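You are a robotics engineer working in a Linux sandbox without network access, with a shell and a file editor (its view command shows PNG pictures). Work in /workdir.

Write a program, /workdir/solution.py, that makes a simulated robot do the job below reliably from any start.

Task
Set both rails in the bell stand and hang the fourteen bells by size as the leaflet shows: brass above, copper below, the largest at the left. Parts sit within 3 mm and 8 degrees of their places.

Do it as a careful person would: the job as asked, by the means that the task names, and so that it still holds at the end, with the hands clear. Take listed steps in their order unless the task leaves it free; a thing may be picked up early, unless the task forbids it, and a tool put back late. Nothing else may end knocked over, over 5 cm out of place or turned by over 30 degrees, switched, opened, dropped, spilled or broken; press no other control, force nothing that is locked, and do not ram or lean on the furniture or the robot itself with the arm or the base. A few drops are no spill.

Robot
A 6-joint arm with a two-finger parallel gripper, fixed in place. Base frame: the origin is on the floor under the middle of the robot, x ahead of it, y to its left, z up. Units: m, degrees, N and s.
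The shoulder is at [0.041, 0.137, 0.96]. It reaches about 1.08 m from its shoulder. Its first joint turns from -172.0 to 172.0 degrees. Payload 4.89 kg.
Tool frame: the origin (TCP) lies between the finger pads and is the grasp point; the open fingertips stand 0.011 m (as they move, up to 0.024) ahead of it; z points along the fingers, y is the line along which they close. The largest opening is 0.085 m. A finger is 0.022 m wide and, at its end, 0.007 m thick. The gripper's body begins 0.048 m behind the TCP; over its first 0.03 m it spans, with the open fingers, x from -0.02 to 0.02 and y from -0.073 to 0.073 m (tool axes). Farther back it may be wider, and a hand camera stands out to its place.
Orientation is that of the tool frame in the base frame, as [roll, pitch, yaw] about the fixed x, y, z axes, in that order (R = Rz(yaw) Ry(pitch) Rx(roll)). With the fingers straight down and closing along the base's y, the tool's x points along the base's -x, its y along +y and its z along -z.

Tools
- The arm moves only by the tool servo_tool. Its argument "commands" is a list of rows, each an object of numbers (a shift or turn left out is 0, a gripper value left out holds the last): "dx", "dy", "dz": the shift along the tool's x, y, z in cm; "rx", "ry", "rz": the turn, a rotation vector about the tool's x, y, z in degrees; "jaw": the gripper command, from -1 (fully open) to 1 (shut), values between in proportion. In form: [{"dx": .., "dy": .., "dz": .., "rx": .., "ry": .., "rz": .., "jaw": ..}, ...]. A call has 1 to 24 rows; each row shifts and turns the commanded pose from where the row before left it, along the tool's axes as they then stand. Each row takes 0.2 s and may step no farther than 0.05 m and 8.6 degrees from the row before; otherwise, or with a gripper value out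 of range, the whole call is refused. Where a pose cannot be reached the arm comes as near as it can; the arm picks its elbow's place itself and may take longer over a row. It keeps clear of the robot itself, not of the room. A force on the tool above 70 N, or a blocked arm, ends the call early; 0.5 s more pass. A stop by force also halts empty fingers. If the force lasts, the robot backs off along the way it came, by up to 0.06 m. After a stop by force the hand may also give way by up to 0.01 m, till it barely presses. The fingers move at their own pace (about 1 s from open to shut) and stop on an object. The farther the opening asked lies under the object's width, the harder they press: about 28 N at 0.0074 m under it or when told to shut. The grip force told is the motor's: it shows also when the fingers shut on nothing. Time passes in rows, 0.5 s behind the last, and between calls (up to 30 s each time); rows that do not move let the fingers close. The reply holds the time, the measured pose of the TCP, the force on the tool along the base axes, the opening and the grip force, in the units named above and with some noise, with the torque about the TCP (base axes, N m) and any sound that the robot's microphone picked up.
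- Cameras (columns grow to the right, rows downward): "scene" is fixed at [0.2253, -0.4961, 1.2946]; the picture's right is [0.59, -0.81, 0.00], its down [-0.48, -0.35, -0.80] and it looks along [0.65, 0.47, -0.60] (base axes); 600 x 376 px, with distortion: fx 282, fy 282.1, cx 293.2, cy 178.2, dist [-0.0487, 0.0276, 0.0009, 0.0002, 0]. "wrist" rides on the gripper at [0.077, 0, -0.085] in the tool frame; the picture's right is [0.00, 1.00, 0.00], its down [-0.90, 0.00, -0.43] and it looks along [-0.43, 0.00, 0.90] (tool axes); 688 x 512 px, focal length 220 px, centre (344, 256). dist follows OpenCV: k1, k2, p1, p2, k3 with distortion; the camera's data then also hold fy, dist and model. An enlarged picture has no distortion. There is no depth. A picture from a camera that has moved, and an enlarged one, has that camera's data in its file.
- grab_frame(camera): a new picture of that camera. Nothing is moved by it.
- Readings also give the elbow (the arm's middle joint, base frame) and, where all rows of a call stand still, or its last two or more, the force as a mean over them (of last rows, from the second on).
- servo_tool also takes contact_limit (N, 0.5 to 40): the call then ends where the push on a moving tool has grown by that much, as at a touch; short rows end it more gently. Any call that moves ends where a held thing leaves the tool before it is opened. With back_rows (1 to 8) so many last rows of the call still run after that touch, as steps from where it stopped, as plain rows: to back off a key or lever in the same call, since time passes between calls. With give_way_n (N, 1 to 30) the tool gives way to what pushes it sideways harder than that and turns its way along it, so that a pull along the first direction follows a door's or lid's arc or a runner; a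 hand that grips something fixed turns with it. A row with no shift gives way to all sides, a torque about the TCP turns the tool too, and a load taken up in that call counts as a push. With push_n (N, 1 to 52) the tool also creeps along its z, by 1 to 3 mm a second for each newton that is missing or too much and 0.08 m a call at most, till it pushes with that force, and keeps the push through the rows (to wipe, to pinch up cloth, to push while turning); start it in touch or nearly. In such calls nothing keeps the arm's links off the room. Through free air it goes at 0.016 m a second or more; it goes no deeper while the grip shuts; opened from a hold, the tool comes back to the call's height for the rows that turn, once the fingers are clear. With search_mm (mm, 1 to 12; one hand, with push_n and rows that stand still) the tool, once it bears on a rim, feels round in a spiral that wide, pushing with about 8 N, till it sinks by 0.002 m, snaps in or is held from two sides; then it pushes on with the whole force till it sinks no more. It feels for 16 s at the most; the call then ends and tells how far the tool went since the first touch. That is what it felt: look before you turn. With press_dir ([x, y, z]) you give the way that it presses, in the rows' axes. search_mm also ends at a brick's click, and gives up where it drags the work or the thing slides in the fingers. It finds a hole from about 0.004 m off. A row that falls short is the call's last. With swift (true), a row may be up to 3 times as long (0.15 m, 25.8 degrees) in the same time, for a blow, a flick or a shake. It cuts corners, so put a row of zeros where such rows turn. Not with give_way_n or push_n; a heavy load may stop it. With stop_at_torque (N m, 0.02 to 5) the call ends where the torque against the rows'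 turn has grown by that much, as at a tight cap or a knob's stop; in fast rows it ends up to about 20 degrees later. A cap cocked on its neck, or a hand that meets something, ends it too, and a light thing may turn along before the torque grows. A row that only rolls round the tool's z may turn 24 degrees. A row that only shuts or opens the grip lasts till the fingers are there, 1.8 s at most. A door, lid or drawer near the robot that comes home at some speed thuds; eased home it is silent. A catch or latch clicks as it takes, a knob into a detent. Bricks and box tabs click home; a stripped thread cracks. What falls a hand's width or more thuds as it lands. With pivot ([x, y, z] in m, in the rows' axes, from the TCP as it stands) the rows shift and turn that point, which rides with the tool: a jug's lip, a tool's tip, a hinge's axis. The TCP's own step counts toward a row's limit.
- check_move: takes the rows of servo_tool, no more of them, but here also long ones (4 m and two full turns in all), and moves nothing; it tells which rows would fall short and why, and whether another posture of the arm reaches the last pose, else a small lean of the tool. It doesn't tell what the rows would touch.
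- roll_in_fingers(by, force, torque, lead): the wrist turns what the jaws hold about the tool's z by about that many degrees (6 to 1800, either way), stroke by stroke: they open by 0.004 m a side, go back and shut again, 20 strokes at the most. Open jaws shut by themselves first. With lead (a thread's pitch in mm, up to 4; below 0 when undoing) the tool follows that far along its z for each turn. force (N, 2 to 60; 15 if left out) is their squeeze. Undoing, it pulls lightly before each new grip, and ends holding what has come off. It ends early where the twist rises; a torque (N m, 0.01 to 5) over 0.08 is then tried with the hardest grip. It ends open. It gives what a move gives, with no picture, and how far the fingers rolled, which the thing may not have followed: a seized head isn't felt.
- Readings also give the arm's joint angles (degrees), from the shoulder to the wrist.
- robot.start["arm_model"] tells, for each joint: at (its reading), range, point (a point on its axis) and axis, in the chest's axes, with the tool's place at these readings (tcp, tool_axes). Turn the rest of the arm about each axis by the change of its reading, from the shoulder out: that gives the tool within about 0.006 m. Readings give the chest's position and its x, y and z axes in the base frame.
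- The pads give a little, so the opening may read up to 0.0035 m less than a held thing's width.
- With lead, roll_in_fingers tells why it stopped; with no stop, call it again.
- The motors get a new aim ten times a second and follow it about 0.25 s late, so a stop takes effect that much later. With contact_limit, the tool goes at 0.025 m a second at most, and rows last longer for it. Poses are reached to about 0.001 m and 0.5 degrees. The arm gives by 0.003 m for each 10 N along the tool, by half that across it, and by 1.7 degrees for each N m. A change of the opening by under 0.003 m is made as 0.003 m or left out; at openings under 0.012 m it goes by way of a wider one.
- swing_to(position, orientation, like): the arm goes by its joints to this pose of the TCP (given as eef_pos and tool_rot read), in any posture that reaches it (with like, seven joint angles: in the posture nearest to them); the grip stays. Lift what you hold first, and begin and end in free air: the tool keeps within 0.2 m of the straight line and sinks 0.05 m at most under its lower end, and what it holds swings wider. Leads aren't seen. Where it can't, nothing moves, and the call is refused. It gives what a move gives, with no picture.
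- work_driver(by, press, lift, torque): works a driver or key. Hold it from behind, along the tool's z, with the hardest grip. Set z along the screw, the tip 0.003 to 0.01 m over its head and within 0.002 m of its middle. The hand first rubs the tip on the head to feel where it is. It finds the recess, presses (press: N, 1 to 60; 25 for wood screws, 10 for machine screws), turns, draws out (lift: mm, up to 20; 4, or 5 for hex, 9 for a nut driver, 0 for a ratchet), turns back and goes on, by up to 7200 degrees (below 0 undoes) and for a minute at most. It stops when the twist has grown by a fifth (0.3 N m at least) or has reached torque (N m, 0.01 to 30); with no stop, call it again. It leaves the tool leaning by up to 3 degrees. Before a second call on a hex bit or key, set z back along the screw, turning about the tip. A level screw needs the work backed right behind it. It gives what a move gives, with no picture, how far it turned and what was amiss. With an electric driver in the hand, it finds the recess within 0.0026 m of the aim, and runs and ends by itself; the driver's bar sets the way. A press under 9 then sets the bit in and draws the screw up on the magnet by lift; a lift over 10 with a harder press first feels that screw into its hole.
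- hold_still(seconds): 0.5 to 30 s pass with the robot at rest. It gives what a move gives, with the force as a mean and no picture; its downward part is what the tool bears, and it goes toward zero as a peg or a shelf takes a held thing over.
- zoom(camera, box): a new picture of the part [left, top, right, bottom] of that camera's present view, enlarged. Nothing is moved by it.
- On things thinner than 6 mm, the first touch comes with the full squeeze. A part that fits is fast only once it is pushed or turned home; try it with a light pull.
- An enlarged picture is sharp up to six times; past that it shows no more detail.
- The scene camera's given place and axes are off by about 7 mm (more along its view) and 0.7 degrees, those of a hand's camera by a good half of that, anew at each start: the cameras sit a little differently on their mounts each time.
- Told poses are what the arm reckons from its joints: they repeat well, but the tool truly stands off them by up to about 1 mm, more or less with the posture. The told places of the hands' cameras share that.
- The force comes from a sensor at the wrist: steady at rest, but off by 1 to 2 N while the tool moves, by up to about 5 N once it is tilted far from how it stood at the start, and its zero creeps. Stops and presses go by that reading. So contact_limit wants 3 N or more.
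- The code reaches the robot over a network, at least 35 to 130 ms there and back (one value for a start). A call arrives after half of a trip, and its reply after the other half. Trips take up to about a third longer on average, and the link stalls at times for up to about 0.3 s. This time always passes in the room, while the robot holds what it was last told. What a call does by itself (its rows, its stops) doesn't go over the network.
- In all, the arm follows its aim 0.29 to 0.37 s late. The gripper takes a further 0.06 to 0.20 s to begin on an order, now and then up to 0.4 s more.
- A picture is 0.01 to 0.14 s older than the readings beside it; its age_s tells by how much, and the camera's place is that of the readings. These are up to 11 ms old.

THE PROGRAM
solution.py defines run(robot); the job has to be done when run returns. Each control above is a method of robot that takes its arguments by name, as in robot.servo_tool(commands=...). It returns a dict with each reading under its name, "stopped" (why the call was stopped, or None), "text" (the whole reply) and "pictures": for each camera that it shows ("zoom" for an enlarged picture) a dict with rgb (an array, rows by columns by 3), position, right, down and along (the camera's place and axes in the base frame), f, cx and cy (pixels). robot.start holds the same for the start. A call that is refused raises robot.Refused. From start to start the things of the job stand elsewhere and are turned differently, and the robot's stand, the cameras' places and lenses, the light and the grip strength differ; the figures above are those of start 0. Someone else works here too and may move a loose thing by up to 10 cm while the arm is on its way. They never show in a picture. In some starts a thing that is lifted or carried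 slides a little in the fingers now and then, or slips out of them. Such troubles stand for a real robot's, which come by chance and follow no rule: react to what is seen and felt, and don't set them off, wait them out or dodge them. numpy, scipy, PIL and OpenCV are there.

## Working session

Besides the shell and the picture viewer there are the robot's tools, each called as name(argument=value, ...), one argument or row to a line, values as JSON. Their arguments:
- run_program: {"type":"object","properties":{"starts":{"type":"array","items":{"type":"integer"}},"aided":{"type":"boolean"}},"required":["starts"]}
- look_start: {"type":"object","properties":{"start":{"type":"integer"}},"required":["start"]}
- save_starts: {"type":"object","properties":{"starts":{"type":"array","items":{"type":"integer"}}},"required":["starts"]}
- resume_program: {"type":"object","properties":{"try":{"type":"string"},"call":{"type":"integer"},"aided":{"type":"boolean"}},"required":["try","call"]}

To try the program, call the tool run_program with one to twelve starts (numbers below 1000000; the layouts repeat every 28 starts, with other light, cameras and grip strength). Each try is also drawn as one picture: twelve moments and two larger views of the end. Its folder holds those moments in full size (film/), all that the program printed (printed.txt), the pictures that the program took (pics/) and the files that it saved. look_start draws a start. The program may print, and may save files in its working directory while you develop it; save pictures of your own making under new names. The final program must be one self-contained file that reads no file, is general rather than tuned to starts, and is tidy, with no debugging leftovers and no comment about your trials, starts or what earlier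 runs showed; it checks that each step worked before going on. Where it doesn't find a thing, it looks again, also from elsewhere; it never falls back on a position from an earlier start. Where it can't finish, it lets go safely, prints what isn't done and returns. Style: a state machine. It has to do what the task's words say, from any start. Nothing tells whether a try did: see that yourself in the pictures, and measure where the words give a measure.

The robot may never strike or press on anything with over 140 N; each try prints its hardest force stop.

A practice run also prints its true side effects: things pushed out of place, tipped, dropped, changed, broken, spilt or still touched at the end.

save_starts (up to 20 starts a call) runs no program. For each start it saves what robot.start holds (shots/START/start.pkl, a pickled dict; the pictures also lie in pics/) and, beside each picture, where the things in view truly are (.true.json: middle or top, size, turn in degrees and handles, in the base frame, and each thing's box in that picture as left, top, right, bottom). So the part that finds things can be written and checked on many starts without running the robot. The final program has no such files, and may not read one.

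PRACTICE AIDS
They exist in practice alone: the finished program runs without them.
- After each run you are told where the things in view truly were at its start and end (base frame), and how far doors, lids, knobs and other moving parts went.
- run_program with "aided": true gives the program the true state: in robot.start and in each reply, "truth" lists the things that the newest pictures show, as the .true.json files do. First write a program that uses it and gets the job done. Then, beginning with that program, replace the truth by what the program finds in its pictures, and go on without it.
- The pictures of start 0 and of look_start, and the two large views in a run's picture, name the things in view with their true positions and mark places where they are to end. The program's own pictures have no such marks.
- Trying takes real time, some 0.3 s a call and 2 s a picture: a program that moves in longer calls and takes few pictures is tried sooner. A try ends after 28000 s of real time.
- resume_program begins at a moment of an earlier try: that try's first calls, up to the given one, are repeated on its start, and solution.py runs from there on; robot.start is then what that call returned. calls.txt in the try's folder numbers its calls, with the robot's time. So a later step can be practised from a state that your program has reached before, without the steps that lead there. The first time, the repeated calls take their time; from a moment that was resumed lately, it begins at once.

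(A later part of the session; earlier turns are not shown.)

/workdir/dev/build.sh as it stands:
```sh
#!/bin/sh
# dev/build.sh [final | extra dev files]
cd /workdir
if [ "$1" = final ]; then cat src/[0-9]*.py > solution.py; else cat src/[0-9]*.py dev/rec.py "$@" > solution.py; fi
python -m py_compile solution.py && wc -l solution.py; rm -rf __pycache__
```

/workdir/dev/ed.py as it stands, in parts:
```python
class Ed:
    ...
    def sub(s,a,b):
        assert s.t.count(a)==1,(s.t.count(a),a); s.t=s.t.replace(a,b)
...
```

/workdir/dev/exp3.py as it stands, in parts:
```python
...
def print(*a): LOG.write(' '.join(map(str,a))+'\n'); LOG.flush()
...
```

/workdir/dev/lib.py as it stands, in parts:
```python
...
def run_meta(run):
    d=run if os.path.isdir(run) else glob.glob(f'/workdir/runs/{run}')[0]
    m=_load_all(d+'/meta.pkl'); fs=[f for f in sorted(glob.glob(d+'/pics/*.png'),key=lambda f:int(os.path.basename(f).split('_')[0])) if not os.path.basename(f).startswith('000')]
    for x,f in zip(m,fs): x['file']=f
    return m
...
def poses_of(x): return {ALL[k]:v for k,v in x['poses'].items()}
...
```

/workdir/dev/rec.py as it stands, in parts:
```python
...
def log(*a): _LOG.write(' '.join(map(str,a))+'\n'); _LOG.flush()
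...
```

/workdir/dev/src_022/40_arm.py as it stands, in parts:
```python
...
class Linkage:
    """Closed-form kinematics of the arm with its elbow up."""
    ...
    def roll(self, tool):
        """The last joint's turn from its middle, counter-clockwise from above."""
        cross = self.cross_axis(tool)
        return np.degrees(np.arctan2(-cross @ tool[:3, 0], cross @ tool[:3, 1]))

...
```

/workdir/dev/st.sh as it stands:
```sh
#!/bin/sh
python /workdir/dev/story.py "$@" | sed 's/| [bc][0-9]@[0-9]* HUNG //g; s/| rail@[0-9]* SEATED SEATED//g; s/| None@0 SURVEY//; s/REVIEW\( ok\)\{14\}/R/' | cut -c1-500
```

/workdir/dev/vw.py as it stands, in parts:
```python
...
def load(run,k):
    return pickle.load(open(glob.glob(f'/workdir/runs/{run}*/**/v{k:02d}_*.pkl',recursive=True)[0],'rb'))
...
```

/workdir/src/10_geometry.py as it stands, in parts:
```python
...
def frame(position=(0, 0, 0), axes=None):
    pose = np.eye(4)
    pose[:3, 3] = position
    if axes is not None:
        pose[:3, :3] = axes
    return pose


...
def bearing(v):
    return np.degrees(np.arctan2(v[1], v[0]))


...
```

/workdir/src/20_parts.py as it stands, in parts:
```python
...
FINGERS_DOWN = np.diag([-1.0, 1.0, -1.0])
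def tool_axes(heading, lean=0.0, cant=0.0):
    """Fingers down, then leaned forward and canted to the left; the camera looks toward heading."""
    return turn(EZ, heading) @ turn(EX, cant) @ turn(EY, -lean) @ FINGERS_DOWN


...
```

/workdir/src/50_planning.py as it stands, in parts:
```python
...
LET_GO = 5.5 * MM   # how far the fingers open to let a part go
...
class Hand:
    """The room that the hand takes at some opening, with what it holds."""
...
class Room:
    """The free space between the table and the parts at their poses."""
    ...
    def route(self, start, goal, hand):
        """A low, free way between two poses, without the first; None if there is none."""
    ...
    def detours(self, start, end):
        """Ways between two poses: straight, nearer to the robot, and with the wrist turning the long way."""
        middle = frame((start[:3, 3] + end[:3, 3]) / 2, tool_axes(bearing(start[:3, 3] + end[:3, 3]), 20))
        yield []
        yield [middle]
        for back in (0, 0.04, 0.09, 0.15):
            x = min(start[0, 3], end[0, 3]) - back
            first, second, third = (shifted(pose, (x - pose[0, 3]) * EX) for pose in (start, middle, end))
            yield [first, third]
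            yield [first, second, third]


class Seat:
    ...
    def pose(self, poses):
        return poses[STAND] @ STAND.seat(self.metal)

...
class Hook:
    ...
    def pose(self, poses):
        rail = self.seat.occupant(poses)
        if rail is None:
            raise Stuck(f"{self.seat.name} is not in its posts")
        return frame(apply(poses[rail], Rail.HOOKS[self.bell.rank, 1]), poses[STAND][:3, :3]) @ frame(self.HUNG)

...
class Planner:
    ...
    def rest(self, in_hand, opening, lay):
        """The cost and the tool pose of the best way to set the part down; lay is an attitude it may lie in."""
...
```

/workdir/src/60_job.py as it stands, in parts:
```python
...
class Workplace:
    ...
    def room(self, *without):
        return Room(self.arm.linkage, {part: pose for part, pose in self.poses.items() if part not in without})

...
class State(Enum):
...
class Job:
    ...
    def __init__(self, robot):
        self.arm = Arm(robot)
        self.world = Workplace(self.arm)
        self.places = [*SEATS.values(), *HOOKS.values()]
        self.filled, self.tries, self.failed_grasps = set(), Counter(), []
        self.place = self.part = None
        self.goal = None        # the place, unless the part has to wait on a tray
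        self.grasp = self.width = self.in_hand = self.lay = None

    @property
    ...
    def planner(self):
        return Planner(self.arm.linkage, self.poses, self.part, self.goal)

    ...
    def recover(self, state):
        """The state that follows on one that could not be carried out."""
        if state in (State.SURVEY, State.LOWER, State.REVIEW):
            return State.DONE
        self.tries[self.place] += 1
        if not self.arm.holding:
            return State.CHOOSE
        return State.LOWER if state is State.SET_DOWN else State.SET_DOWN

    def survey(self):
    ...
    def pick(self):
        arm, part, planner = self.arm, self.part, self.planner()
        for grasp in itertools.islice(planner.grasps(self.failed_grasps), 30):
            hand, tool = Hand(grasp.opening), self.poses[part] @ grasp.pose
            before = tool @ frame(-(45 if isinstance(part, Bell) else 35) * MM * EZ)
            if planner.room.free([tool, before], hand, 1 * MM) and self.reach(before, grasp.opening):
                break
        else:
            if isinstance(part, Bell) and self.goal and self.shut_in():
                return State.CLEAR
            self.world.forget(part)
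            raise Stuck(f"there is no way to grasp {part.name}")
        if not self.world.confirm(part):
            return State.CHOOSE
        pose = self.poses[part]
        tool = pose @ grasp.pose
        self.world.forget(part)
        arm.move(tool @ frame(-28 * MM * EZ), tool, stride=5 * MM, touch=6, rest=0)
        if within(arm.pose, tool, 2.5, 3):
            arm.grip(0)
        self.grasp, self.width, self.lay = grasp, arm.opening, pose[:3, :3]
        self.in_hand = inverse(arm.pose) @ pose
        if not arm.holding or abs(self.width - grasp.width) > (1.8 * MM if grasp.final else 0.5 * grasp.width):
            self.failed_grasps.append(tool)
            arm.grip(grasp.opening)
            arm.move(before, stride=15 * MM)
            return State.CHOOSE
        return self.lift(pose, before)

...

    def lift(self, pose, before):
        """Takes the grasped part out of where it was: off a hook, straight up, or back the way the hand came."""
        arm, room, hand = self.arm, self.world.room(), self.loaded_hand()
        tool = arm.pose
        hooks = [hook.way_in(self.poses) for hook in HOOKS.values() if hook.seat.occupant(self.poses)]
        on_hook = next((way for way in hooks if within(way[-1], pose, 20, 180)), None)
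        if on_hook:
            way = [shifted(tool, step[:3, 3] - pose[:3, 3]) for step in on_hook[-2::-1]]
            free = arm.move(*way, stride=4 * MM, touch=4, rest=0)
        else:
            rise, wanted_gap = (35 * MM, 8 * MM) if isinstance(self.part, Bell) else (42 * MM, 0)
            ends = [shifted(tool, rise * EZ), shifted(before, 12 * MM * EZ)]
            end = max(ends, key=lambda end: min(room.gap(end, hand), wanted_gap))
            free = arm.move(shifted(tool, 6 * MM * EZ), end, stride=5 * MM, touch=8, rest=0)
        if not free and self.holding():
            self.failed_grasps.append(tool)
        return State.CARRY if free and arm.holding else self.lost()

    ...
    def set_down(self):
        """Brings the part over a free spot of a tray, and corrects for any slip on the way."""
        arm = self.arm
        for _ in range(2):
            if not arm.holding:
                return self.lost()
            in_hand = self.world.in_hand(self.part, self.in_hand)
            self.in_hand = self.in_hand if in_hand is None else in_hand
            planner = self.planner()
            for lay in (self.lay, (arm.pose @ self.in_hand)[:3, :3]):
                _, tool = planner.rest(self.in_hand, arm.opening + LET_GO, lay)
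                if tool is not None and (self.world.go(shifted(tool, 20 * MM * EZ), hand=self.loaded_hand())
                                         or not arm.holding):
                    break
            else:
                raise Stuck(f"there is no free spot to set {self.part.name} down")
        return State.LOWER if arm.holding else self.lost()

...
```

```bash
cd /workdir && PYTHONPATH=dev python - <<'E'
from ed import Ed
with Ed('src/50_planning.py') as e:
    e.sub('''        middle = frame((start[:3, 3] + end[:3, 3]) / 2, tool_axes(bearing(start[:3, 3] + end[:3, 3]), 20))
''','''        roll, halfway = self.linkage.roll, (start[:3, 3] + end[:3, 3]) / 2
        heading = (roll(start) + roll(end)) / 2 - roll(frame(halfway, FINGERS_DOWN))
        middle = frame(halfway, tool_axes(heading, 20))
''')
with Ed('src/60_job.py') as e:
    e.sub('''        self.grasp = self.width = self.in_hand = self.lay = None
''','''        self.grasp = self.width = self.in_hand = None
        self.lay = None         # the pose from which the part was taken
''')
    e.sub('''            return State.CHOOSE
        return State.LOWER if state''','''            return State.CHOOSE
        self.failed_grasps.append(self.lay @ self.grasp.pose)
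        return State.LOWER if state''')
    e.sub("grasp, arm.opening, pose[:3, :3]","grasp, arm.opening, pose")
    e.sub('''            for lay in (self.lay, (arm.pose @ self.in_hand)[:3, :3]):
                _, tool = planner.rest(self.in_hand, arm.opening + LET_GO, lay)
''','''            for lay in (self.lay, arm.pose @ self.in_hand):
                _, tool = planner.rest(self.in_hand, arm.opening + LET_GO, lay[:3, :3])
''')
    e.sub("return self.lift(pose, before)","return self.lift(before)")
    e.sub("def lift(self, pose, before):","def lift(self, before):")
    e.sub("        tool = arm.pose\n        hooks","        tool, pose = arm.pose, self.lay\n        hooks")
E
cat > dev/t46.py <<'E'
# routes that failed in runs
exec(open('/workdir/dev/lib.py').read())
import re
from scipy.optimize import least_squares
for run in sys.argv[1:]:
    m=run_meta(run); L=Linkage(pickle.load(open('shots/1/start.pkl','rb')))
    E=np.array([x['last']['elbow'] for x in m]); L.base=least_squares(lambda p:np.linalg.norm(E-p[:3],axis=1)-p[3],[0,0,0.96,0.42]).x[:3]
    for l in open(f'runs/{run}/log.txt'):
        c=re.match(r'[A-Z_]+ .* call (\d+)',l)
        if c: call=int(c[1])
        if 'no route' in l:
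            a,b=[frame(np.array(p.split(),float),Rotation.from_euler('xyz',np.array(r.split(),float),degrees=True).as_matrix()) for p,r in re.findall(r'\((.*?) \| (.*?)\)',l)]
            x=[x for x in m if x['call']<=call][-1]; room=Room(L,poses_of(x)); w=room.route(a,b,Hand(0.03))
            print(run,call,round(L.roll(a)),round(L.roll(b)),w and [round(L.roll(p)) for p in w])
E
OMP_NUM_THREADS=1 python dev/t46.py 025_start141 025_start135 023_start103 023_start107 022_start7
```

```text
025_start141 376 -165 29 [-75, 29, 29]
025_start141 376 -165 19 [-81, 19, 19]
025_start141 393 -166 29 [-76, 29, 29]
025_start141 393 -166 19 [-81, 19, 19]
025_start135 258 37 -156 [-64, -156, -156]
023_start103 262 -159 6 [-155, -83, 6, 6]
023_start107 245 38 -156 [-64, -156, -156]
022_start7 88 46 1 None
022_start7 88 68 -5 None
022_start7 88 104 13 None
022_start7 210 68 -5 None
022_start7 210 -42 1 None
022_start7 210 104 13 None
022_start7 340 0 69 [-2, 69]
022_start7 491 70 16 None
022_start7 664 46 1 None
022_start7 664 70 -5 None
022_start7 664 103 13 None
022_start7 966 13 -42 [10, -42]
```

```bash
cd /workdir && grep "no route" runs/022_start7/log.txt | head -3 | cut -c1-140
dev/build.sh; cp -r src dev/src_026
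```

```text
    no route (0.4688 0.1427 0.9527 | -180 40 -144) (0.3661 0.1879 0.8205 | -180 78 -169) 0.03 0.03
    no route (0.4701 -0.0185 0.9524 | -180 40 -153) (0.3802 0.1012 0.8204 | 180 78 167) 0.03 0.03
    no route (0.4218 -0.1898 0.9171 | 180 52 -161) (0.3825 -0.0462 0.8204 | -180 78 159) 0.03 0.03
2059 solution.py
```

run_program(
  starts=[1000,1001,1002,1003,1004,1005,1006,1007,1008,1009,1010,1011],
)

```text
start 1000: the program ran to its end; ended at 617 s after 353 calls; force stops 0; side effects: none; picture: runs/026_start1000/film.png
truly, at the start (base frame, m): bell stand middle [0.896, -0.018, 0.845], turned -90.0 degrees; hook rail middle [0.657, -0.021, 0.769], turned -87.0 degrees; hook rail middle [0.717, -0.017, 0.769], turned -87.0 degrees; brass cone bell middle [0.756, 0.388, 0.779], turned 40.0 degrees; brass cone bell middle [0.69, 0.297, 0.778], turned -90.0 degrees; brass cone bell middle [0.885, 0.397, 0.776], turned -90.0 degrees; brass cone bell middle [0.799, 0.283, 0.774], turned 133.0 degrees; brass cone bell middle [0.83, 0.342, 0.772], turned -90.0 degrees; brass cone bell middle [0.885, 0.287, 0.77], turned -90.0 degrees; brass cone bell middle [0.69, 0.387, 0.768], turned -90.0 degrees; copper cow bell middle [0.901, -0.377, 0.779], turned 0.0 degrees; copper cow bell middle [0.705, -0.327, 0.777], turned 2.0 degrees; copper cow bell middle [0.78, -0.331, 0.775], turned 35.0 degrees; copper cow bell middle [0.83, -0.362, 0.773], turned -90.0 degrees; copper cow bell middle [0.873, -0.293, 0.771], turned -108.0 degrees; copper cow bell middle [0.706, -0.419, 0.769], turned -139.0 degrees
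truly, at the end (base frame, m): bell stand middle [0.896, -0.018, 0.845], turned -90.0 degrees; hook rail middle [0.863, -0.018, 0.836], turned -90.0 degrees; hook rail middle [0.928, -0.018, 0.936], turned -90.0 degrees; brass cone bell middle [0.92, 0.15, 0.902], turned -89.0 degrees; brass cone bell middle [0.921, 0.094, 0.904], turned -90.0 degrees; brass cone bell middle [0.92, 0.038, 0.906], turned -90.0 degrees; brass cone bell middle [0.921, -0.018, 0.908], turned -91.0 degrees; brass cone bell middle [0.92, -0.074, 0.91], turned -91.0 degrees; brass cone bell middle [0.921, -0.13, 0.912], turned -90.0 degrees; brass cone bell middle [0.922, -0.186, 0.914], turned 90.0 degrees; copper cow bell middle [0.855, 0.15, 0.803], turned 89.0 degrees; copper cow bell middle [0.855, 0.093, 0.805], turned -90.0 degrees; copper cow bell middle [0.856, 0.038, 0.807], turned 90.0 degrees; copper cow bell middle [0.856, -0.018, 0.809], turned -89.0 degrees; copper cow bell middle [0.855, -0.074, 0.811], turned -89.0 degrees; copper cow bell middle [0.855, -0.13, 0.812], turned -88.0 degrees
Both rails are set and all fourteen bells hang.

start 1001: the program ran to its end; ended at 851 s after 454 calls; force stops 0; side effects: none; picture: runs/026_start1001/film.png
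truly, at the start (base frame, m): bell stand middle [0.785, -0.06, 0.845], turned -90.0 degrees; hook rail middle [0.525, -0.079, 0.759], turned -95.0 degrees; hook rail middle [0.627, -0.051, 0.769], turned -95.0 degrees; brass cone bell middle [0.669, 0.364, 0.779], turned 87.0 degrees; brass cone bell middle [0.599, 0.246, 0.778], turned 40.0 degrees; brass cone bell middle [0.78, 0.367, 0.776], turned -168.0 degrees; brass cone bell middle [0.671, 0.27, 0.774], turned -32.0 degrees; brass cone bell middle [0.73, 0.294, 0.772], turned -91.0 degrees; brass cone bell middle [0.749, 0.231, 0.77], turned 173.0 degrees; brass cone bell middle [0.581, 0.321, 0.768], turned -118.0 degrees; copper cow bell middle [0.78, -0.471, 0.779], turned -92.0 degrees; copper cow bell middle [0.588, -0.365, 0.777], turned -92.0 degrees; copper cow bell middle [0.649, -0.376, 0.775], turned 126.0 degrees; copper cow bell middle [0.721, -0.436, 0.773], turned 8.0 degrees; copper cow bell middle [0.806, -0.382, 0.771], turned -90.0 degrees; copper cow bell middle [0.585, -0.455, 0.769], turned -92.0 degrees
truly, at the end (base frame, m): bell stand middle [0.785, -0.06, 0.845], turned -90.0 degrees; hook rail middle [0.817, -0.059, 0.936], turned -90.0 degrees; hook rail middle [0.752, -0.059, 0.836], turned -90.0 degrees; brass cone bell middle [0.809, 0.109, 0.902], turned 90.0 degrees; brass cone bell middle [0.81, 0.053, 0.904], turned 90.0 degrees; brass cone bell middle [0.809, -0.003, 0.906], turned -92.0 degrees; brass cone bell middle [0.81, -0.059, 0.908], turned 89.0 degrees; brass cone bell middle [0.809, -0.115, 0.91], turned 89.0 degrees; brass cone bell middle [0.81, -0.171, 0.912], turned -91.0 degrees; brass cone bell middle [0.81, -0.227, 0.914], turned 90.0 degrees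; copper cow bell middle [0.745, 0.108, 0.803], turned -90.0 degrees; copper cow bell middle [0.745, 0.052, 0.805], turned 91.0 degrees; copper cow bell middle [0.745, -0.004, 0.807], turned 92.0 degrees; copper cow bell middle [0.745, -0.059, 0.809], turned -89.0 degrees; copper cow bell middle [0.744, -0.116, 0.811], turned -92.0 degrees; copper cow bell middle [0.744, -0.171, 0.812], turned 90.0 degrees
Both rails are set and all fourteen bells hang.

start 1002: the program ran to its end; ended at 644 s after 352 calls; force stops 0; side effects: none; picture: runs/026_start1002/film.png
truly, at the start (base frame, m): bell stand middle [0.892, 0.03, 0.845], turned -89.0 degrees; hook rail middle [0.64, 0.026, 0.769], turned -91.0 degrees; hook rail middle [0.7, 0.025, 0.769], turned -91.0 degrees; brass cone bell middle [0.761, 0.452, 0.779], turned -170.0 degrees; brass cone bell middle [0.69, 0.347, 0.778], turned -90.0 degrees; brass cone bell middle [0.847, 0.466, 0.776], turned -134.0 degrees; brass cone bell middle [0.775, 0.332, 0.774], turned -90.0 degrees; brass cone bell middle [0.83, 0.392, 0.772], turned -90.0 degrees; brass cone bell middle [0.885, 0.337, 0.77], turned -90.0 degrees; brass cone bell middle [0.69, 0.437, 0.768], turned -90.0 degrees; copper cow bell middle [0.885, -0.367, 0.779], turned -90.0 degrees; copper cow bell middle [0.696, -0.245, 0.777], turned -4.0 degrees; copper cow bell middle [0.775, -0.252, 0.775], turned -90.0 degrees; copper cow bell middle [0.83, -0.312, 0.773], turned -90.0 degrees; copper cow bell middle [0.885, -0.257, 0.771], turned -90.0 degrees; copper cow bell middle [0.694, -0.342, 0.769], turned 7.0 degrees
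truly, at the end (base frame, m): bell stand middle [0.892, 0.03, 0.845], turned -89.0 degrees; hook rail middle [0.859, 0.031, 0.836], turned -89.0 degrees; hook rail middle [0.924, 0.03, 0.936], turned -89.0 degrees; brass cone bell middle [0.915, 0.198, 0.902], turned -88.0 degrees; brass cone bell middle [0.916, 0.142, 0.904], turned 91.0 degrees; brass cone bell middle [0.916, 0.086, 0.906], turned -90.0 degrees; brass cone bell middle [0.917, 0.03, 0.908], turned -91.0 degrees; brass cone bell middle [0.918, -0.026, 0.91], turned -90.0 degrees; brass cone bell middle [0.918, -0.082, 0.912], turned -90.0 degrees; brass cone bell middle [0.92, -0.138, 0.914], turned 90.0 degrees; copper cow bell middle [0.85, 0.198, 0.803], turned -91.0 degrees; copper cow bell middle [0.85, 0.143, 0.805], turned -89.0 degrees; copper cow bell middle [0.851, 0.087, 0.807], turned -88.0 degrees; copper cow bell middle [0.853, 0.031, 0.809], turned -89.0 degrees; copper cow bell middle [0.853, -0.025, 0.811], turned -89.0 degrees; copper cow bell middle [0.854, -0.082, 0.813], turned 90.0 degrees
Both rails are set and all fourteen bells hang.

start 1003: the program ran to its end; ended at 1271 s after 762 calls; force stops 0; side effects: none; picture: runs/026_start1003/film.png
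truly, at the start (base frame, m): bell stand middle [0.885, 0.083, 0.845], turned -89.0 degrees; hook rail middle [0.657, 0.094, 0.769], turned -89.0 degrees; hook rail middle [0.74, 0.04, 0.767], turned -85.0 degrees; brass cone bell middle [0.739, 0.507, 0.779], turned 98.0 degrees; brass cone bell middle [0.69, 0.397, 0.778], turned -90.0 degrees; brass cone bell middle [0.973, 0.499, 0.77], turned -116.0 degrees; brass cone bell middle [0.746, 0.391, 0.774], turned 6.0 degrees; brass cone bell middle [0.83, 0.442, 0.772], turned -90.0 degrees; brass cone bell middle [0.885, 0.387, 0.77], turned -90.0 degrees; brass cone bell middle [0.669, 0.521, 0.768], turned -129.0 degrees; copper cow bell middle [0.885, -0.317, 0.779], turned -90.0 degrees; copper cow bell middle [0.69, -0.217, 0.777], turned -90.0 degrees; copper cow bell middle [0.8, -0.209, 0.775], turned -22.0 degrees; copper cow bell middle [0.83, -0.262, 0.773], turned -90.0 degrees; copper cow bell middle [0.885, -0.207, 0.771], turned -90.0 degrees; copper cow bell middle [0.709, -0.282, 0.769], turned 154.0 degrees
truly, at the end (base frame, m): bell stand middle [0.885, 0.083, 0.845], turned -89.0 degrees; hook rail middle [0.853, 0.081, 0.836], turned -89.0 degrees; hook rail middle [0.918, 0.083, 0.936], turned -89.0 degrees; brass cone bell middle [0.907, 0.251, 0.902], turned 94.0 degrees; brass cone bell middle [0.908, 0.194, 0.904], turned 90.0 degrees; brass cone bell middle [0.908, 0.139, 0.906], turned -85.0 degrees; brass cone bell middle [0.909, 0.082, 0.908], turned 91.0 degrees; brass cone bell middle [0.911, 0.027, 0.91], turned -89.0 degrees; brass cone bell middle [0.911, -0.029, 0.912], turned -88.0 degrees; brass cone bell middle [0.913, -0.086, 0.913], turned 93.0 degrees; copper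 cow bell middle [0.842, 0.25, 0.803], turned -90.0 degrees; copper cow bell middle [0.844, 0.193, 0.805], turned -89.0 degrees; copper cow bell middle [0.845, 0.137, 0.807], turned -89.0 degrees; copper cow bell middle [0.845, 0.081, 0.809], turned -87.0 degrees; copper cow bell middle [0.845, 0.025, 0.811], turned 91.0 degrees; copper cow bell middle [0.847, -0.031, 0.812], turned 91.0 degrees
CARRY: the stand is not to be seen
CARRY: the stand is not to be seen
CARRY: the stand is not to be seen
CARRY: the stand is not to be seen
CARRY: the stand is not to be seen
CARRY: the stand is not to be seen
CARRY: the stand is not to be seen
CARRY: the stand is not to be seen
CARRY: the stand is not to be seen
CARRY: the stand is not to be seen
Both rails are set and all fourteen bells hang.

start 1004: the program ran to its end; ended at 829 s after 443 calls; force stops 0; side effects: none; picture: runs/026_start1004/film.png
truly, at the start (base frame, m): bell stand middle [0.941, -0.009, 0.845], turned -87.0 degrees; hook rail middle [0.702, 0.0, 0.769], turned -89.0 degrees; hook rail middle [0.762, 0.001, 0.769], turned -89.0 degrees; brass cone bell middle [0.841, 0.418, 0.779], turned 134.0 degrees; brass cone bell middle [0.736, 0.324, 0.778], turned 25.0 degrees; brass cone bell middle [1.017, 0.351, 0.77], turned 86.0 degrees; brass cone bell middle [0.832, 0.282, 0.774], turned 124.0 degrees; brass cone bell middle [0.905, 0.349, 0.772], turned -115.0 degrees; brass cone bell middle [0.925, 0.293, 0.77], turned -91.0 degrees; brass cone bell middle [0.71, 0.401, 0.768], turned 122.0 degrees; copper cow bell middle [0.923, -0.421, 0.779], turned -90.0 degrees; copper cow bell middle [0.727, -0.322, 0.777], turned -90.0 degrees; copper cow bell middle [0.812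, -0.307, 0.775], turned -90.0 degrees; copper cow bell middle [0.855, -0.342, 0.773], turned 76.0 degrees; copper cow bell middle [0.933, -0.323, 0.771], turned -24.0 degrees; copper cow bell middle [0.706, -0.419, 0.769], turned -164.0 degrees
truly, at the end (base frame, m): bell stand middle [0.941, -0.009, 0.845], turned -87.0 degrees; hook rail middle [0.908, -0.01, 0.836], turned -87.0 degrees; hook rail middle [0.973, -0.007, 0.936], turned -87.0 degrees; brass cone bell middle [0.956, 0.16, 0.902], turned 93.0 degrees; brass cone bell middle [0.959, 0.104, 0.904], turned -88.0 degrees; brass cone bell middle [0.962, 0.048, 0.906], turned 95.0 degrees; brass cone bell middle [0.966, -0.008, 0.908], turned 92.0 degrees; brass cone bell middle [0.969, -0.064, 0.91], turned -87.0 degrees; brass cone bell middle [0.972, -0.12, 0.912], turned -86.0 degrees; brass cone bell middle [0.976, -0.176, 0.914], turned 94.0 degrees; copper cow bell middle [0.892, 0.157, 0.803], turned -87.0 degrees; copper cow bell middle [0.895, 0.101, 0.805], turned 93.0 degrees; copper cow bell middle [0.897, 0.046, 0.807], turned -86.0 degrees; copper cow bell middle [0.9, -0.011, 0.809], turned 92.0 degrees; copper cow bell middle [0.904, -0.066, 0.811], turned -87.0 degrees; copper cow bell middle [0.907, -0.122, 0.813], turned 94.0 degrees
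Both rails are set and all fourteen bells hang.

start 1005: the program ran to its end; ended at 713 s after 381 calls; force stops 0; side effects: none; picture: runs/026_start1005/film.png
truly, at the start (base frame, m): bell stand middle [0.935, 0.04, 0.845], turned -90.0 degrees; hook rail middle [0.717, 0.053, 0.769], turned -92.0 degrees; hook rail middle [0.777, 0.051, 0.769], turned -92.0 degrees; brass cone bell middle [0.825, 0.452, 0.779], turned -90.0 degrees; brass cone bell middle [0.74, 0.347, 0.778], turned -90.0 degrees; brass cone bell middle [1.004, 0.453, 0.77], turned 31.0 degrees; brass cone bell middle [0.801, 0.338, 0.774], turned -73.0 degrees; brass cone bell middle [0.879, 0.383, 0.772], turned 28.0 degrees; brass cone bell middle [0.935, 0.337, 0.77], turned -90.0 degrees; brass cone bell middle [0.762, 0.422, 0.768], turned 41.0 degrees; copper cow bell middle [0.941, -0.359, 0.779], turned -85.0 degrees; copper cow bell middle [0.724, -0.276, 0.777], turned 112.0 degrees; copper cow bell middle [0.794, -0.268, 0.775], turned -45.0 degrees; copper cow bell middle [0.867, -0.282, 0.773], turned 61.0 degrees; copper cow bell middle [0.913, -0.228, 0.771], turned -24.0 degrees; copper cow bell middle [0.746, -0.366, 0.769], turned -85.0 degrees
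truly, at the end (base frame, m): bell stand middle [0.935, 0.04, 0.845], turned -90.0 degrees; hook rail middle [0.902, 0.041, 0.836], turned -90.0 degrees; hook rail middle [0.967, 0.041, 0.936], turned -90.0 degrees; brass cone bell middle [0.959, 0.209, 0.902], turned -89.0 degrees; brass cone bell middle [0.96, 0.153, 0.904], turned 90.0 degrees; brass cone bell middle [0.96, 0.097, 0.906], turned -91.0 degrees; brass cone bell middle [0.96, 0.041, 0.908], turned -91.0 degrees; brass cone bell middle [0.96, -0.015, 0.91], turned 90.0 degrees; brass cone bell middle [0.959, -0.071, 0.912], turned -90.0 degrees; brass cone bell middle [0.959, -0.127, 0.913], turned -90.0 degrees; copper cow bell middle [0.894, 0.208, 0.803], turned -90.0 degrees; copper cow bell middle [0.894, 0.153, 0.805], turned 90.0 degrees; copper cow bell middle [0.895, 0.096, 0.807], turned -86.0 degrees; copper cow bell middle [0.895, 0.041, 0.809], turned 90.0 degrees; copper cow bell middle [0.894, -0.015, 0.811], turned -90.0 degrees; copper cow bell middle [0.895, -0.071, 0.812], turned 90.0 degrees
Both rails are set and all fourteen bells hang.

start 1006: the program ran to its end; ended at 691 s after 382 calls; force stops 0; side effects: none; picture: runs/026_start1006/film.png
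truly, at the start (base frame, m): bell stand middle [0.786, -0.059, 0.845], turned -92.0 degrees; hook rail middle [0.556, -0.068, 0.769], turned -90.0 degrees; hook rail middle [0.616, -0.069, 0.769], turned -90.0 degrees; brass cone bell middle [0.681, 0.364, 0.779], turned -92.0 degrees; brass cone bell middle [0.609, 0.278, 0.778], turned 164.0 degrees; brass cone bell middle [0.867, 0.343, 0.77], turned -125.0 degrees; brass cone bell middle [0.676, 0.244, 0.774], turned -92.0 degrees; brass cone bell middle [0.707, 0.305, 0.772], turned 90.0 degrees; brass cone bell middle [0.787, 0.245, 0.77], turned -92.0 degrees; brass cone bell middle [0.595, 0.352, 0.768], turned -92.0 degrees; copper cow bell middle [0.76, -0.479, 0.779], turned -144.0 degrees; copper cow bell middle [0.595, -0.378, 0.777], turned 169.0 degrees; copper cow bell middle [0.653, -0.373, 0.775], turned 116.0 degrees; copper cow bell middle [0.73, -0.412, 0.773], turned -90.0 degrees; copper cow bell middle [0.759, -0.35, 0.771], turned -39.0 degrees; copper cow bell middle [0.59, -0.457, 0.769], turned -90.0 degrees
truly, at the end (base frame, m): bell stand middle [0.785, -0.059, 0.845], turned -92.0 degrees; hook rail middle [0.753, -0.058, 0.836], turned -92.0 degrees; hook rail middle [0.818, -0.059, 0.936], turned -92.0 degrees; brass cone bell middle [0.815, 0.109, 0.902], turned 91.0 degrees; brass cone bell middle [0.813, 0.053, 0.904], turned 88.0 degrees; brass cone bell middle [0.812, -0.003, 0.906], turned -92.0 degrees; brass cone bell middle [0.812, -0.059, 0.908], turned -93.0 degrees; brass cone bell middle [0.809, -0.115, 0.91], turned -91.0 degrees; brass cone bell middle [0.806, -0.171, 0.912], turned -93.0 degrees; brass cone bell middle [0.806, -0.227, 0.914], turned -94.0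 degrees; copper cow bell middle [0.751, 0.11, 0.803], turned -91.0 degrees; copper cow bell middle [0.749, 0.055, 0.805], turned 88.0 degrees; copper cow bell middle [0.746, -0.001, 0.807], turned 88.0 degrees; copper cow bell middle [0.745, -0.057, 0.809], turned -92.0 degrees; copper cow bell middle [0.743, -0.114, 0.811], turned -93.0 degrees; copper cow bell middle [0.742, -0.17, 0.812], turned 88.0 degrees
Both rails are set and all fourteen bells hang.

start 1007: the program ran to its end; ended at 645 s after 351 calls; force stops 0; side effects: none; picture: runs/026_start1007/film.png
truly, at the start (base frame, m): bell stand middle [0.785, -0.016, 0.845], turned -96.0 degrees; hook rail middle [0.547, -0.016, 0.769], turned -90.0 degrees; hook rail middle [0.607, -0.016, 0.769], turned -90.0 degrees; brass cone bell middle [0.675, 0.402, 0.779], turned -90.0 degrees; brass cone bell middle [0.59, 0.297, 0.778], turned -90.0 degrees; brass cone bell middle [0.773, 0.415, 0.776], turned -51.0 degrees; brass cone bell middle [0.675, 0.282, 0.774], turned -90.0 degrees; brass cone bell middle [0.73, 0.342, 0.772], turned -90.0 degrees; brass cone bell middle [0.785, 0.287, 0.77], turned -90.0 degrees; brass cone bell middle [0.617, 0.372, 0.768], turned 121.0 degrees; copper cow bell middle [0.796, -0.421, 0.779], turned -92.0 degrees; copper cow bell middle [0.595, -0.307, 0.777], turned -173.0 degrees; copper cow bell middle [0.662, -0.34, 0.775], turned -173.0 degrees; copper cow bell middle [0.743, -0.365, 0.773], turned -92.0 degrees; copper cow bell middle [0.8, -0.311, 0.771], turned -92.0 degrees; copper cow bell middle [0.599, -0.396, 0.769], turned -41.0 degrees
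truly, at the end (base frame, m): bell stand middle [0.785, -0.016, 0.845], turned -96.0 degrees; hook rail middle [0.752, -0.012, 0.836], turned -96.0 degrees; hook rail middle [0.817, -0.019, 0.936], turned -96.0 degrees; brass cone bell middle [0.829, 0.148, 0.902], turned 85.0 degrees; brass cone bell middle [0.822, 0.093, 0.904], turned -96.0 degrees; brass cone bell middle [0.816, 0.037, 0.906], turned -96.0 degrees; brass cone bell middle [0.81, -0.019, 0.908], turned -96.0 degrees; brass cone bell middle [0.804, -0.074, 0.91], turned 84.0 degrees; brass cone bell middle [0.797, -0.13, 0.912], turned -97.0 degrees; brass cone bell middle [0.793, -0.186, 0.914], turned 83.0 degrees; copper cow bell middle [0.764, 0.155, 0.803], turned -97.0 degrees; copper cow bell middle [0.757, 0.1, 0.805], turned 83.0 degrees; copper cow bell middle [0.751, 0.045, 0.807], turned -95.0 degrees; copper cow bell middle [0.745, -0.011, 0.809], turned -96.0 degrees; copper cow bell middle [0.739, -0.067, 0.811], turned -96.0 degrees; copper cow bell middle [0.732, -0.123, 0.813], turned -98.0 degrees
Both rails are set and all fourteen bells hang.

start 1008: the program ran to its end; ended at 648 s after 356 calls; force stops 0; side effects: none; picture: runs/026_start1008/film.png
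truly, at the start (base frame, m): bell stand middle [0.735, 0.04, 0.845], turned -90.0 degrees; hook rail middle [0.505, 0.039, 0.769], turned -88.0 degrees; hook rail middle [0.565, 0.041, 0.769], turned -88.0 degrees; brass cone bell middle [0.6, 0.459, 0.779], turned 66.0 degrees; brass cone bell middle [0.551, 0.336, 0.778], turned 46.0 degrees; brass cone bell middle [0.744, 0.46, 0.776], turned -99.0 degrees; brass cone bell middle [0.637, 0.33, 0.774], turned -163.0 degrees; brass cone bell middle [0.681, 0.395, 0.772], turned -96.0 degrees; brass cone bell middle [0.73, 0.335, 0.77], turned -96.0 degrees; brass cone bell middle [0.534, 0.434, 0.768], turned 93.0 degrees; copper cow bell middle [0.735, -0.367, 0.779], turned -90.0 degrees; copper cow bell middle [0.559, -0.265, 0.777], turned -98.0 degrees; copper cow bell middle [0.639, -0.283, 0.775], turned -87.0 degrees; copper cow bell middle [0.693, -0.306, 0.773], turned -62.0 degrees; copper cow bell middle [0.746, -0.275, 0.771], turned -76.0 degrees; copper cow bell middle [0.54, -0.357, 0.769], turned -90.0 degrees
truly, at the end (base frame, m): bell stand middle [0.735, 0.04, 0.845], turned -90.0 degrees; hook rail middle [0.702, 0.041, 0.836], turned -90.0 degrees; hook rail middle [0.767, 0.04, 0.936], turned -90.0 degrees; brass cone bell middle [0.76, 0.208, 0.902], turned -91.0 degrees; brass cone bell middle [0.761, 0.152, 0.904], turned -89.0 degrees; brass cone bell middle [0.76, 0.096, 0.906], turned -91.0 degrees; brass cone bell middle [0.76, 0.04, 0.908], turned -92.0 degrees; brass cone bell middle [0.76, -0.016, 0.91], turned 89.0 degrees; brass cone bell middle [0.76, -0.072, 0.912], turned 90.0 degrees; brass cone bell middle [0.761, -0.128, 0.914], turned -90.0 degrees; copper cow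 bell middle [0.695, 0.209, 0.803], turned -92.0 degrees; copper cow bell middle [0.695, 0.153, 0.805], turned -90.0 degrees; copper cow bell middle [0.694, 0.097, 0.807], turned -91.0 degrees; copper cow bell middle [0.694, 0.041, 0.809], turned -90.0 degrees; copper cow bell middle [0.694, -0.015, 0.811], turned -90.0 degrees; copper cow bell middle [0.694, -0.072, 0.812], turned 90.0 degrees
Both rails are set and all fourteen bells hang.

start 1009: the program ran to its end; ended at 954 s after 523 calls; force stops 0; side effects: none; picture: runs/026_start1009/film.png
truly, at the start (base frame, m): bell stand middle [0.799, -0.024, 0.845], turned -91.0 degrees; hook rail middle [0.557, -0.011, 0.769], turned -94.0 degrees; hook rail middle [0.617, -0.015, 0.769], turned -94.0 degrees; brass cone bell middle [0.711, 0.426, 0.779], turned 46.0 degrees; brass cone bell middle [0.599, 0.312, 0.778], turned -89.0 degrees; brass cone bell middle [0.792, 0.416, 0.776], turned -89.0 degrees; brass cone bell middle [0.675, 0.327, 0.774], turned 7.0 degrees; brass cone bell middle [0.738, 0.36, 0.772], turned -89.0 degrees; brass cone bell middle [0.763, 0.282, 0.77], turned -135.0 degrees; brass cone bell middle [0.58, 0.424, 0.768], turned -126.0 degrees; copper cow bell middle [0.76, -0.421, 0.779], turned 149.0 degrees; copper cow bell middle [0.607, -0.3, 0.777], turned 92.0 degrees; copper cow bell middle [0.669, -0.285, 0.775], turned 12.0 degrees; copper cow bell middle [0.73, -0.362, 0.773], turned -90.0 degrees; copper cow bell middle [0.785, -0.346, 0.771], turned 113.0 degrees; copper cow bell middle [0.573, -0.421, 0.769], turned -124.0 degrees
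truly, at the end (base frame, m): bell stand middle [0.799, -0.024, 0.845], turned -91.0 degrees; hook rail middle [0.766, -0.024, 0.836], turned -91.0 degrees; hook rail middle [0.831, -0.024, 0.936], turned -91.0 degrees; brass cone bell middle [0.826, 0.144, 0.902], turned -90.0 degrees; brass cone bell middle [0.826, 0.088, 0.904], turned -90.0 degrees; brass cone bell middle [0.824, 0.032, 0.906], turned -91.0 degrees; brass cone bell middle [0.824, -0.024, 0.908], turned 88.0 degrees; brass cone bell middle [0.823, -0.08, 0.91], turned -91.0 degrees; brass cone bell middle [0.823, -0.136, 0.912], turned -91.0 degrees; brass cone bell middle [0.822, -0.192, 0.914], turned -91.0 degrees; copper cow bell middle [0.761, 0.144, 0.803], turned 89.0 degrees; copper cow bell middle [0.761, 0.088, 0.805], turned 89.0 degrees; copper cow bell middle [0.76, 0.032, 0.807], turned 89.0 degrees; copper cow bell middle [0.759, -0.024, 0.809], turned -91.0 degrees; copper cow bell middle [0.758, -0.08, 0.811], turned -91.0 degrees; copper cow bell middle [0.757, -0.136, 0.812], turned -91.0 degrees
Both rails are set and all fourteen bells hang.

start 1010: the program ran to its end; ended at 633 s after 349 calls; force stops 0; side effects: none; picture: runs/026_start1010/film.png
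truly, at the start (base frame, m): bell stand middle [0.791, -0.099, 0.845], turned -94.0 degrees; hook rail middle [0.567, -0.089, 0.769], turned -88.0 degrees; hook rail middle [0.627, -0.088, 0.769], turned -88.0 degrees; brass cone bell middle [0.666, 0.315, 0.779], turned -92.0 degrees; brass cone bell middle [0.596, 0.215, 0.778], turned -71.0 degrees; brass cone bell middle [0.794, 0.303, 0.776], turned -38.0 degrees; brass cone bell middle [0.663, 0.179, 0.774], turned 54.0 degrees; brass cone bell middle [0.718, 0.253, 0.772], turned -92.0 degrees; brass cone bell middle [0.772, 0.196, 0.77], turned -92.0 degrees; brass cone bell middle [0.58, 0.303, 0.768], turned -92.0 degrees; copper cow bell middle [0.788, -0.525, 0.779], turned -55.0 degrees; copper cow bell middle [0.594, -0.422, 0.777], turned -88.0 degrees; copper cow bell middle [0.653, -0.396, 0.775], turned -28.0 degrees; copper cow bell middle [0.722, -0.492, 0.773], turned -168.0 degrees; copper cow bell middle [0.813, -0.435, 0.771], turned -107.0 degrees; copper cow bell middle [0.597, -0.512, 0.769], turned -88.0 degrees
truly, at the end (base frame, m): bell stand middle [0.791, -0.099, 0.845], turned -94.0 degrees; hook rail middle [0.758, -0.097, 0.836], turned -94.0 degrees; hook rail middle [0.823, -0.102, 0.936], turned -94.0 degrees; brass cone bell middle [0.829, 0.067, 0.902], turned 87.0 degrees; brass cone bell middle [0.824, 0.011, 0.904], turned -94.0 degrees; brass cone bell middle [0.82, -0.045, 0.906], turned 85.0 degrees; brass cone bell middle [0.817, -0.101, 0.908], turned 84.0 degrees; brass cone bell middle [0.812, -0.157, 0.91], turned -94.0 degrees; brass cone bell middle [0.808, -0.213, 0.912], turned -94.0 degrees; brass cone bell middle [0.804, -0.269, 0.914], turned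 -95.0 degrees; copper cow bell middle [0.763, 0.071, 0.803], turned -95.0 degrees; copper cow bell middle [0.759, 0.016, 0.805], turned -96.0 degrees; copper cow bell middle [0.755, -0.04, 0.807], turned -94.0 degrees; copper cow bell middle [0.752, -0.096, 0.809], turned -94.0 degrees; copper cow bell middle [0.748, -0.152, 0.811], turned -95.0 degrees; copper cow bell middle [0.742, -0.208, 0.812], turned -94.0 degrees
Both rails are set and all fourteen bells hang.

start 1011: the program ran to its end; ended at 652 s after 356 calls; force stops 0; side effects: none; picture: runs/026_start1011/film.png
truly, at the start (base frame, m): bell stand middle [0.792, -0.052, 0.845], turned -88.0 degrees; hook rail middle [0.561, -0.075, 0.769], turned -89.0 degrees; hook rail middle [0.621, -0.074, 0.769], turned -89.0 degrees; brass cone bell middle [0.67, 0.363, 0.779], turned -84.0 degrees; brass cone bell middle [0.597, 0.25, 0.778], turned -84.0 degrees; brass cone bell middle [0.786, 0.344, 0.776], turned 73.0 degrees; brass cone bell middle [0.668, 0.259, 0.774], turned -173.0 degrees; brass cone bell middle [0.731, 0.309, 0.772], turned -84.0 degrees; brass cone bell middle [0.766, 0.241, 0.77], turned 146.0 degrees; brass cone bell middle [0.587, 0.34, 0.768], turned -84.0 degrees; copper cow bell middle [0.785, -0.467, 0.779], turned -90.0 degrees; copper cow bell middle [0.61, -0.384, 0.777], turned -102.0 degrees; copper cow bell middle [0.674, -0.378, 0.775], turned -179.0 degrees; copper cow bell middle [0.73, -0.412, 0.773], turned -90.0 degrees; copper cow bell middle [0.785, -0.357, 0.771], turned -90.0 degrees; copper cow bell middle [0.611, -0.459, 0.769], turned -71.0 degrees
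truly, at the end (base frame, m): bell stand middle [0.792, -0.052, 0.845], turned -88.0 degrees; hook rail middle [0.759, -0.052, 0.836], turned -88.0 degrees; hook rail middle [0.824, -0.05, 0.936], turned -88.0 degrees; brass cone bell middle [0.812, 0.117, 0.902], turned -89.0 degrees; brass cone bell middle [0.814, 0.061, 0.904], turned -89.0 degrees; brass cone bell middle [0.815, 0.006, 0.906], turned 91.0 degrees; brass cone bell middle [0.817, -0.05, 0.908], turned -88.0 degrees; brass cone bell middle [0.818, -0.106, 0.91], turned -89.0 degrees; brass cone bell middle [0.82, -0.162, 0.912], turned -88.0 degrees; brass cone bell middle [0.822, -0.218, 0.914], turned -89.0 degrees; copper cow bell middle [0.747, 0.115, 0.803], turned -89.0 degrees; copper cow bell middle [0.748, 0.059, 0.805], turned -86.0 degrees; copper cow bell middle [0.75, 0.004, 0.807], turned 92.0 degrees; copper cow bell middle [0.751, -0.052, 0.809], turned -88.0 degrees; copper cow bell middle [0.754, -0.108, 0.811], turned -90.0 degrees; copper cow bell middle [0.755, -0.164, 0.813], turned -88.0 degrees
Both rails are set and all fourteen bells hang.
```

```bash
cd /workdir && dev/st.sh 026
```

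```text
026_start1000   R
026_start1001   | b1@76 P c LEFT ?85 (-115,418,64) HUNG | b2@116 P c LEFT ?125 (-174,217,61) HUNG | b5@193 P ?196 (-129,415,46u) HUNG | c1@259 P HUNG | c7@379 P c LEFT ?388 (-152,-310,9) aside HUNG R
026_start1002   R
026_start1003  | rail@38 P c MOVED1,-1,-1 S ok P c MOVED0,-1,-1 S ok | b2@109 P c LEFT ?119 (-167,106,13) aside HUNG | b3@175 aside P c stuck down HUNG | b4@240 P c stuck down P c stuck down HUNG | c1@370 P HUNG | c3@415 P c stuck down P c H BAD P c stuck down | c4@487 P LEFT ?495 (-55,-344,48u) P c stuck down P c stuck down | c5@555 P c stuck down P c stuck down P c stuck down | c7@655 P c H BAD HUNG R
026_start1004   | b1@76 P c H BAD HUNG | b4@151 P c LEFT ?160 (-160,252,22) aside HUNG | b5@209 P ?212 (-109,389,47u) HUNG | c6@372 P c H BAD HUNG R
026_start1005   | b3@114 aside HUNG | c1@227 P HUNG R
026_start1006   | c1@214 P c H BAD HUNG REVIEW ok ok ok BAD ok ok ok ok ok ok ok ok ok ok
026_start1007   R
026_start1008   R
026_start1009   | b5@150 P c LEFT ?161 (-224,-47,10) aside HUNG | c5@321 P c LEFT ?330 (-64,-264,10) aside aside ?381 (-139,-12,11) aside HUNG | c6@430 P c LEFT ?439 (-169,-261,8) aside HUNG R
026_start1010   R
026_start1011   | b3@113 ?113 (-8,395,54u) HUNG R
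```

```bash
cd /workdir && ls && wc -l src/*.py && grep -n "track_stand" runs/026_start1003/log.txt | head -40
```

```text
dev
pics
runs
shots
solution.py
src
start0
tab.py
  177 src/10_geometry.py
  323 src/20_parts.py
  236 src/30_vision.py
  123 src/35_finding.py
  166 src/40_arm.py
  281 src/50_planning.py
  676 src/60_job.py
 1982 total
47:    track_stand 46 the stand sup 0.51 [-1.1 -0.0 0.3 | 0.0 0.0 0.1] 
66:    track_stand 72 the stand sup 0.49 [-0.8 1.0 0.0 | -0.0 0.0 -0.1] 
86:    track_stand 99 the stand sup 0.57 [-0.1 0.4 0.4 | -0.0 -0.0 -0.1] 
143:    track_stand 165 the stand sup 0.54 [-0.0 0.4 0.3 | 0.0 0.0 0.0] 
176:    track_stand 203 the stand sup 0.51 [-0.0 -0.5 0.2 | -0.0 0.0 0.1] 
200:    track_stand 230 the stand sup 0.53 [-0.5 -0.4 0.1 | -0.0 0.0 0.1] 
213:    track_stand 248 the stand sup 0.50 [0.6 -0.3 -0.1 | -0.0 0.0 0.0] 
237:    track_stand 275 the stand sup 0.51 [0.5 -0.0 0.0 | -0.0 0.0 -0.0] 
261:    track_stand 304 the stand sup 0.52 [0.4 0.3 0.1 | 0.0 0.0 -0.1] 
273:    track_stand 322 the stand sup 0.53 [0.4 -0.2 -0.3 | -0.0 0.0 0.1] 
285:    track_stand 341 the stand sup 0.59 [0.0 0.1 -0.3 | -0.0 0.0 0.0] 
297:    track_stand 360 the stand sup 0.57 [-0.1 0.4 -0.2 | 0.0 0.0 0.1] 
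318:    track_stand 387 the stand sup 0.63 [0.5 -0.7 -0.2 | -0.0 0.0 -0.2] 
331:    track_stand 405 the stand sup 0.57 [0.3 0.4 0.2 | -0.0 0.0 -0.0] 
343:    track_stand 423 the stand sup 0.49 [-0.2 0.6 0.5 | -0.0 -0.0 -0.0] 
361:    track_stand 450 the stand sup 0.54 [-1.2 0.4 0.4 | -0.0 0.0 0.0] 
374:    track_stand 468 the stand sup 0.51 [0.5 -0.4 0.1 | -0.0 0.0 0.1] 
403:    track_stand 509 the stand sup 0.51 [0.7 -1.1 0.2 | -0.0 0.0 0.2] 
421:    track_stand 536 the stand sup 0.50 [0.4 -0.8 0.3 | -0.0 0.0 0.3] 
439:    track_stand 563 the stand sup 0.51 [0.4 -0.5 0.0 | -0.0 0.0 0.3] 
457:    track_stand 590 the stand sup 0.50 [0.6 -0.6 0.0 | -0.0 0.0 0.3] 
475:    track_stand 618 the stand sup 0.51 [0.5 -0.5 -0.1 | -0.0 0.0 0.2] 
493:    track_stand 645 the stand sup 0.57 [0.4 0.3 -0.3 | -0.0 0.0 0.3] 
505:    track_stand 663 the stand sup 0.61 [0.8 -0.1 -0.5 | -0.0 0.0 -0.1] 
518:    track_stand 681 the stand sup 0.56 [-0.2 0.1 0.4 | 0.0 -0.0 0.0] 
531:    track_stand 699 the stand sup 0.55 [-0.8 -0.4 0.5 | -0.0 0.0 -0.2] 
543:    track_stand 717 the stand sup 0.54 [-0.2 -0.1 0.1 | -0.0 0.0 -0.0] 
555:    track_stand 735 the stand sup 0.54 [-0.0 0.3 0.0 | -0.0 0.0 0.0] 
```

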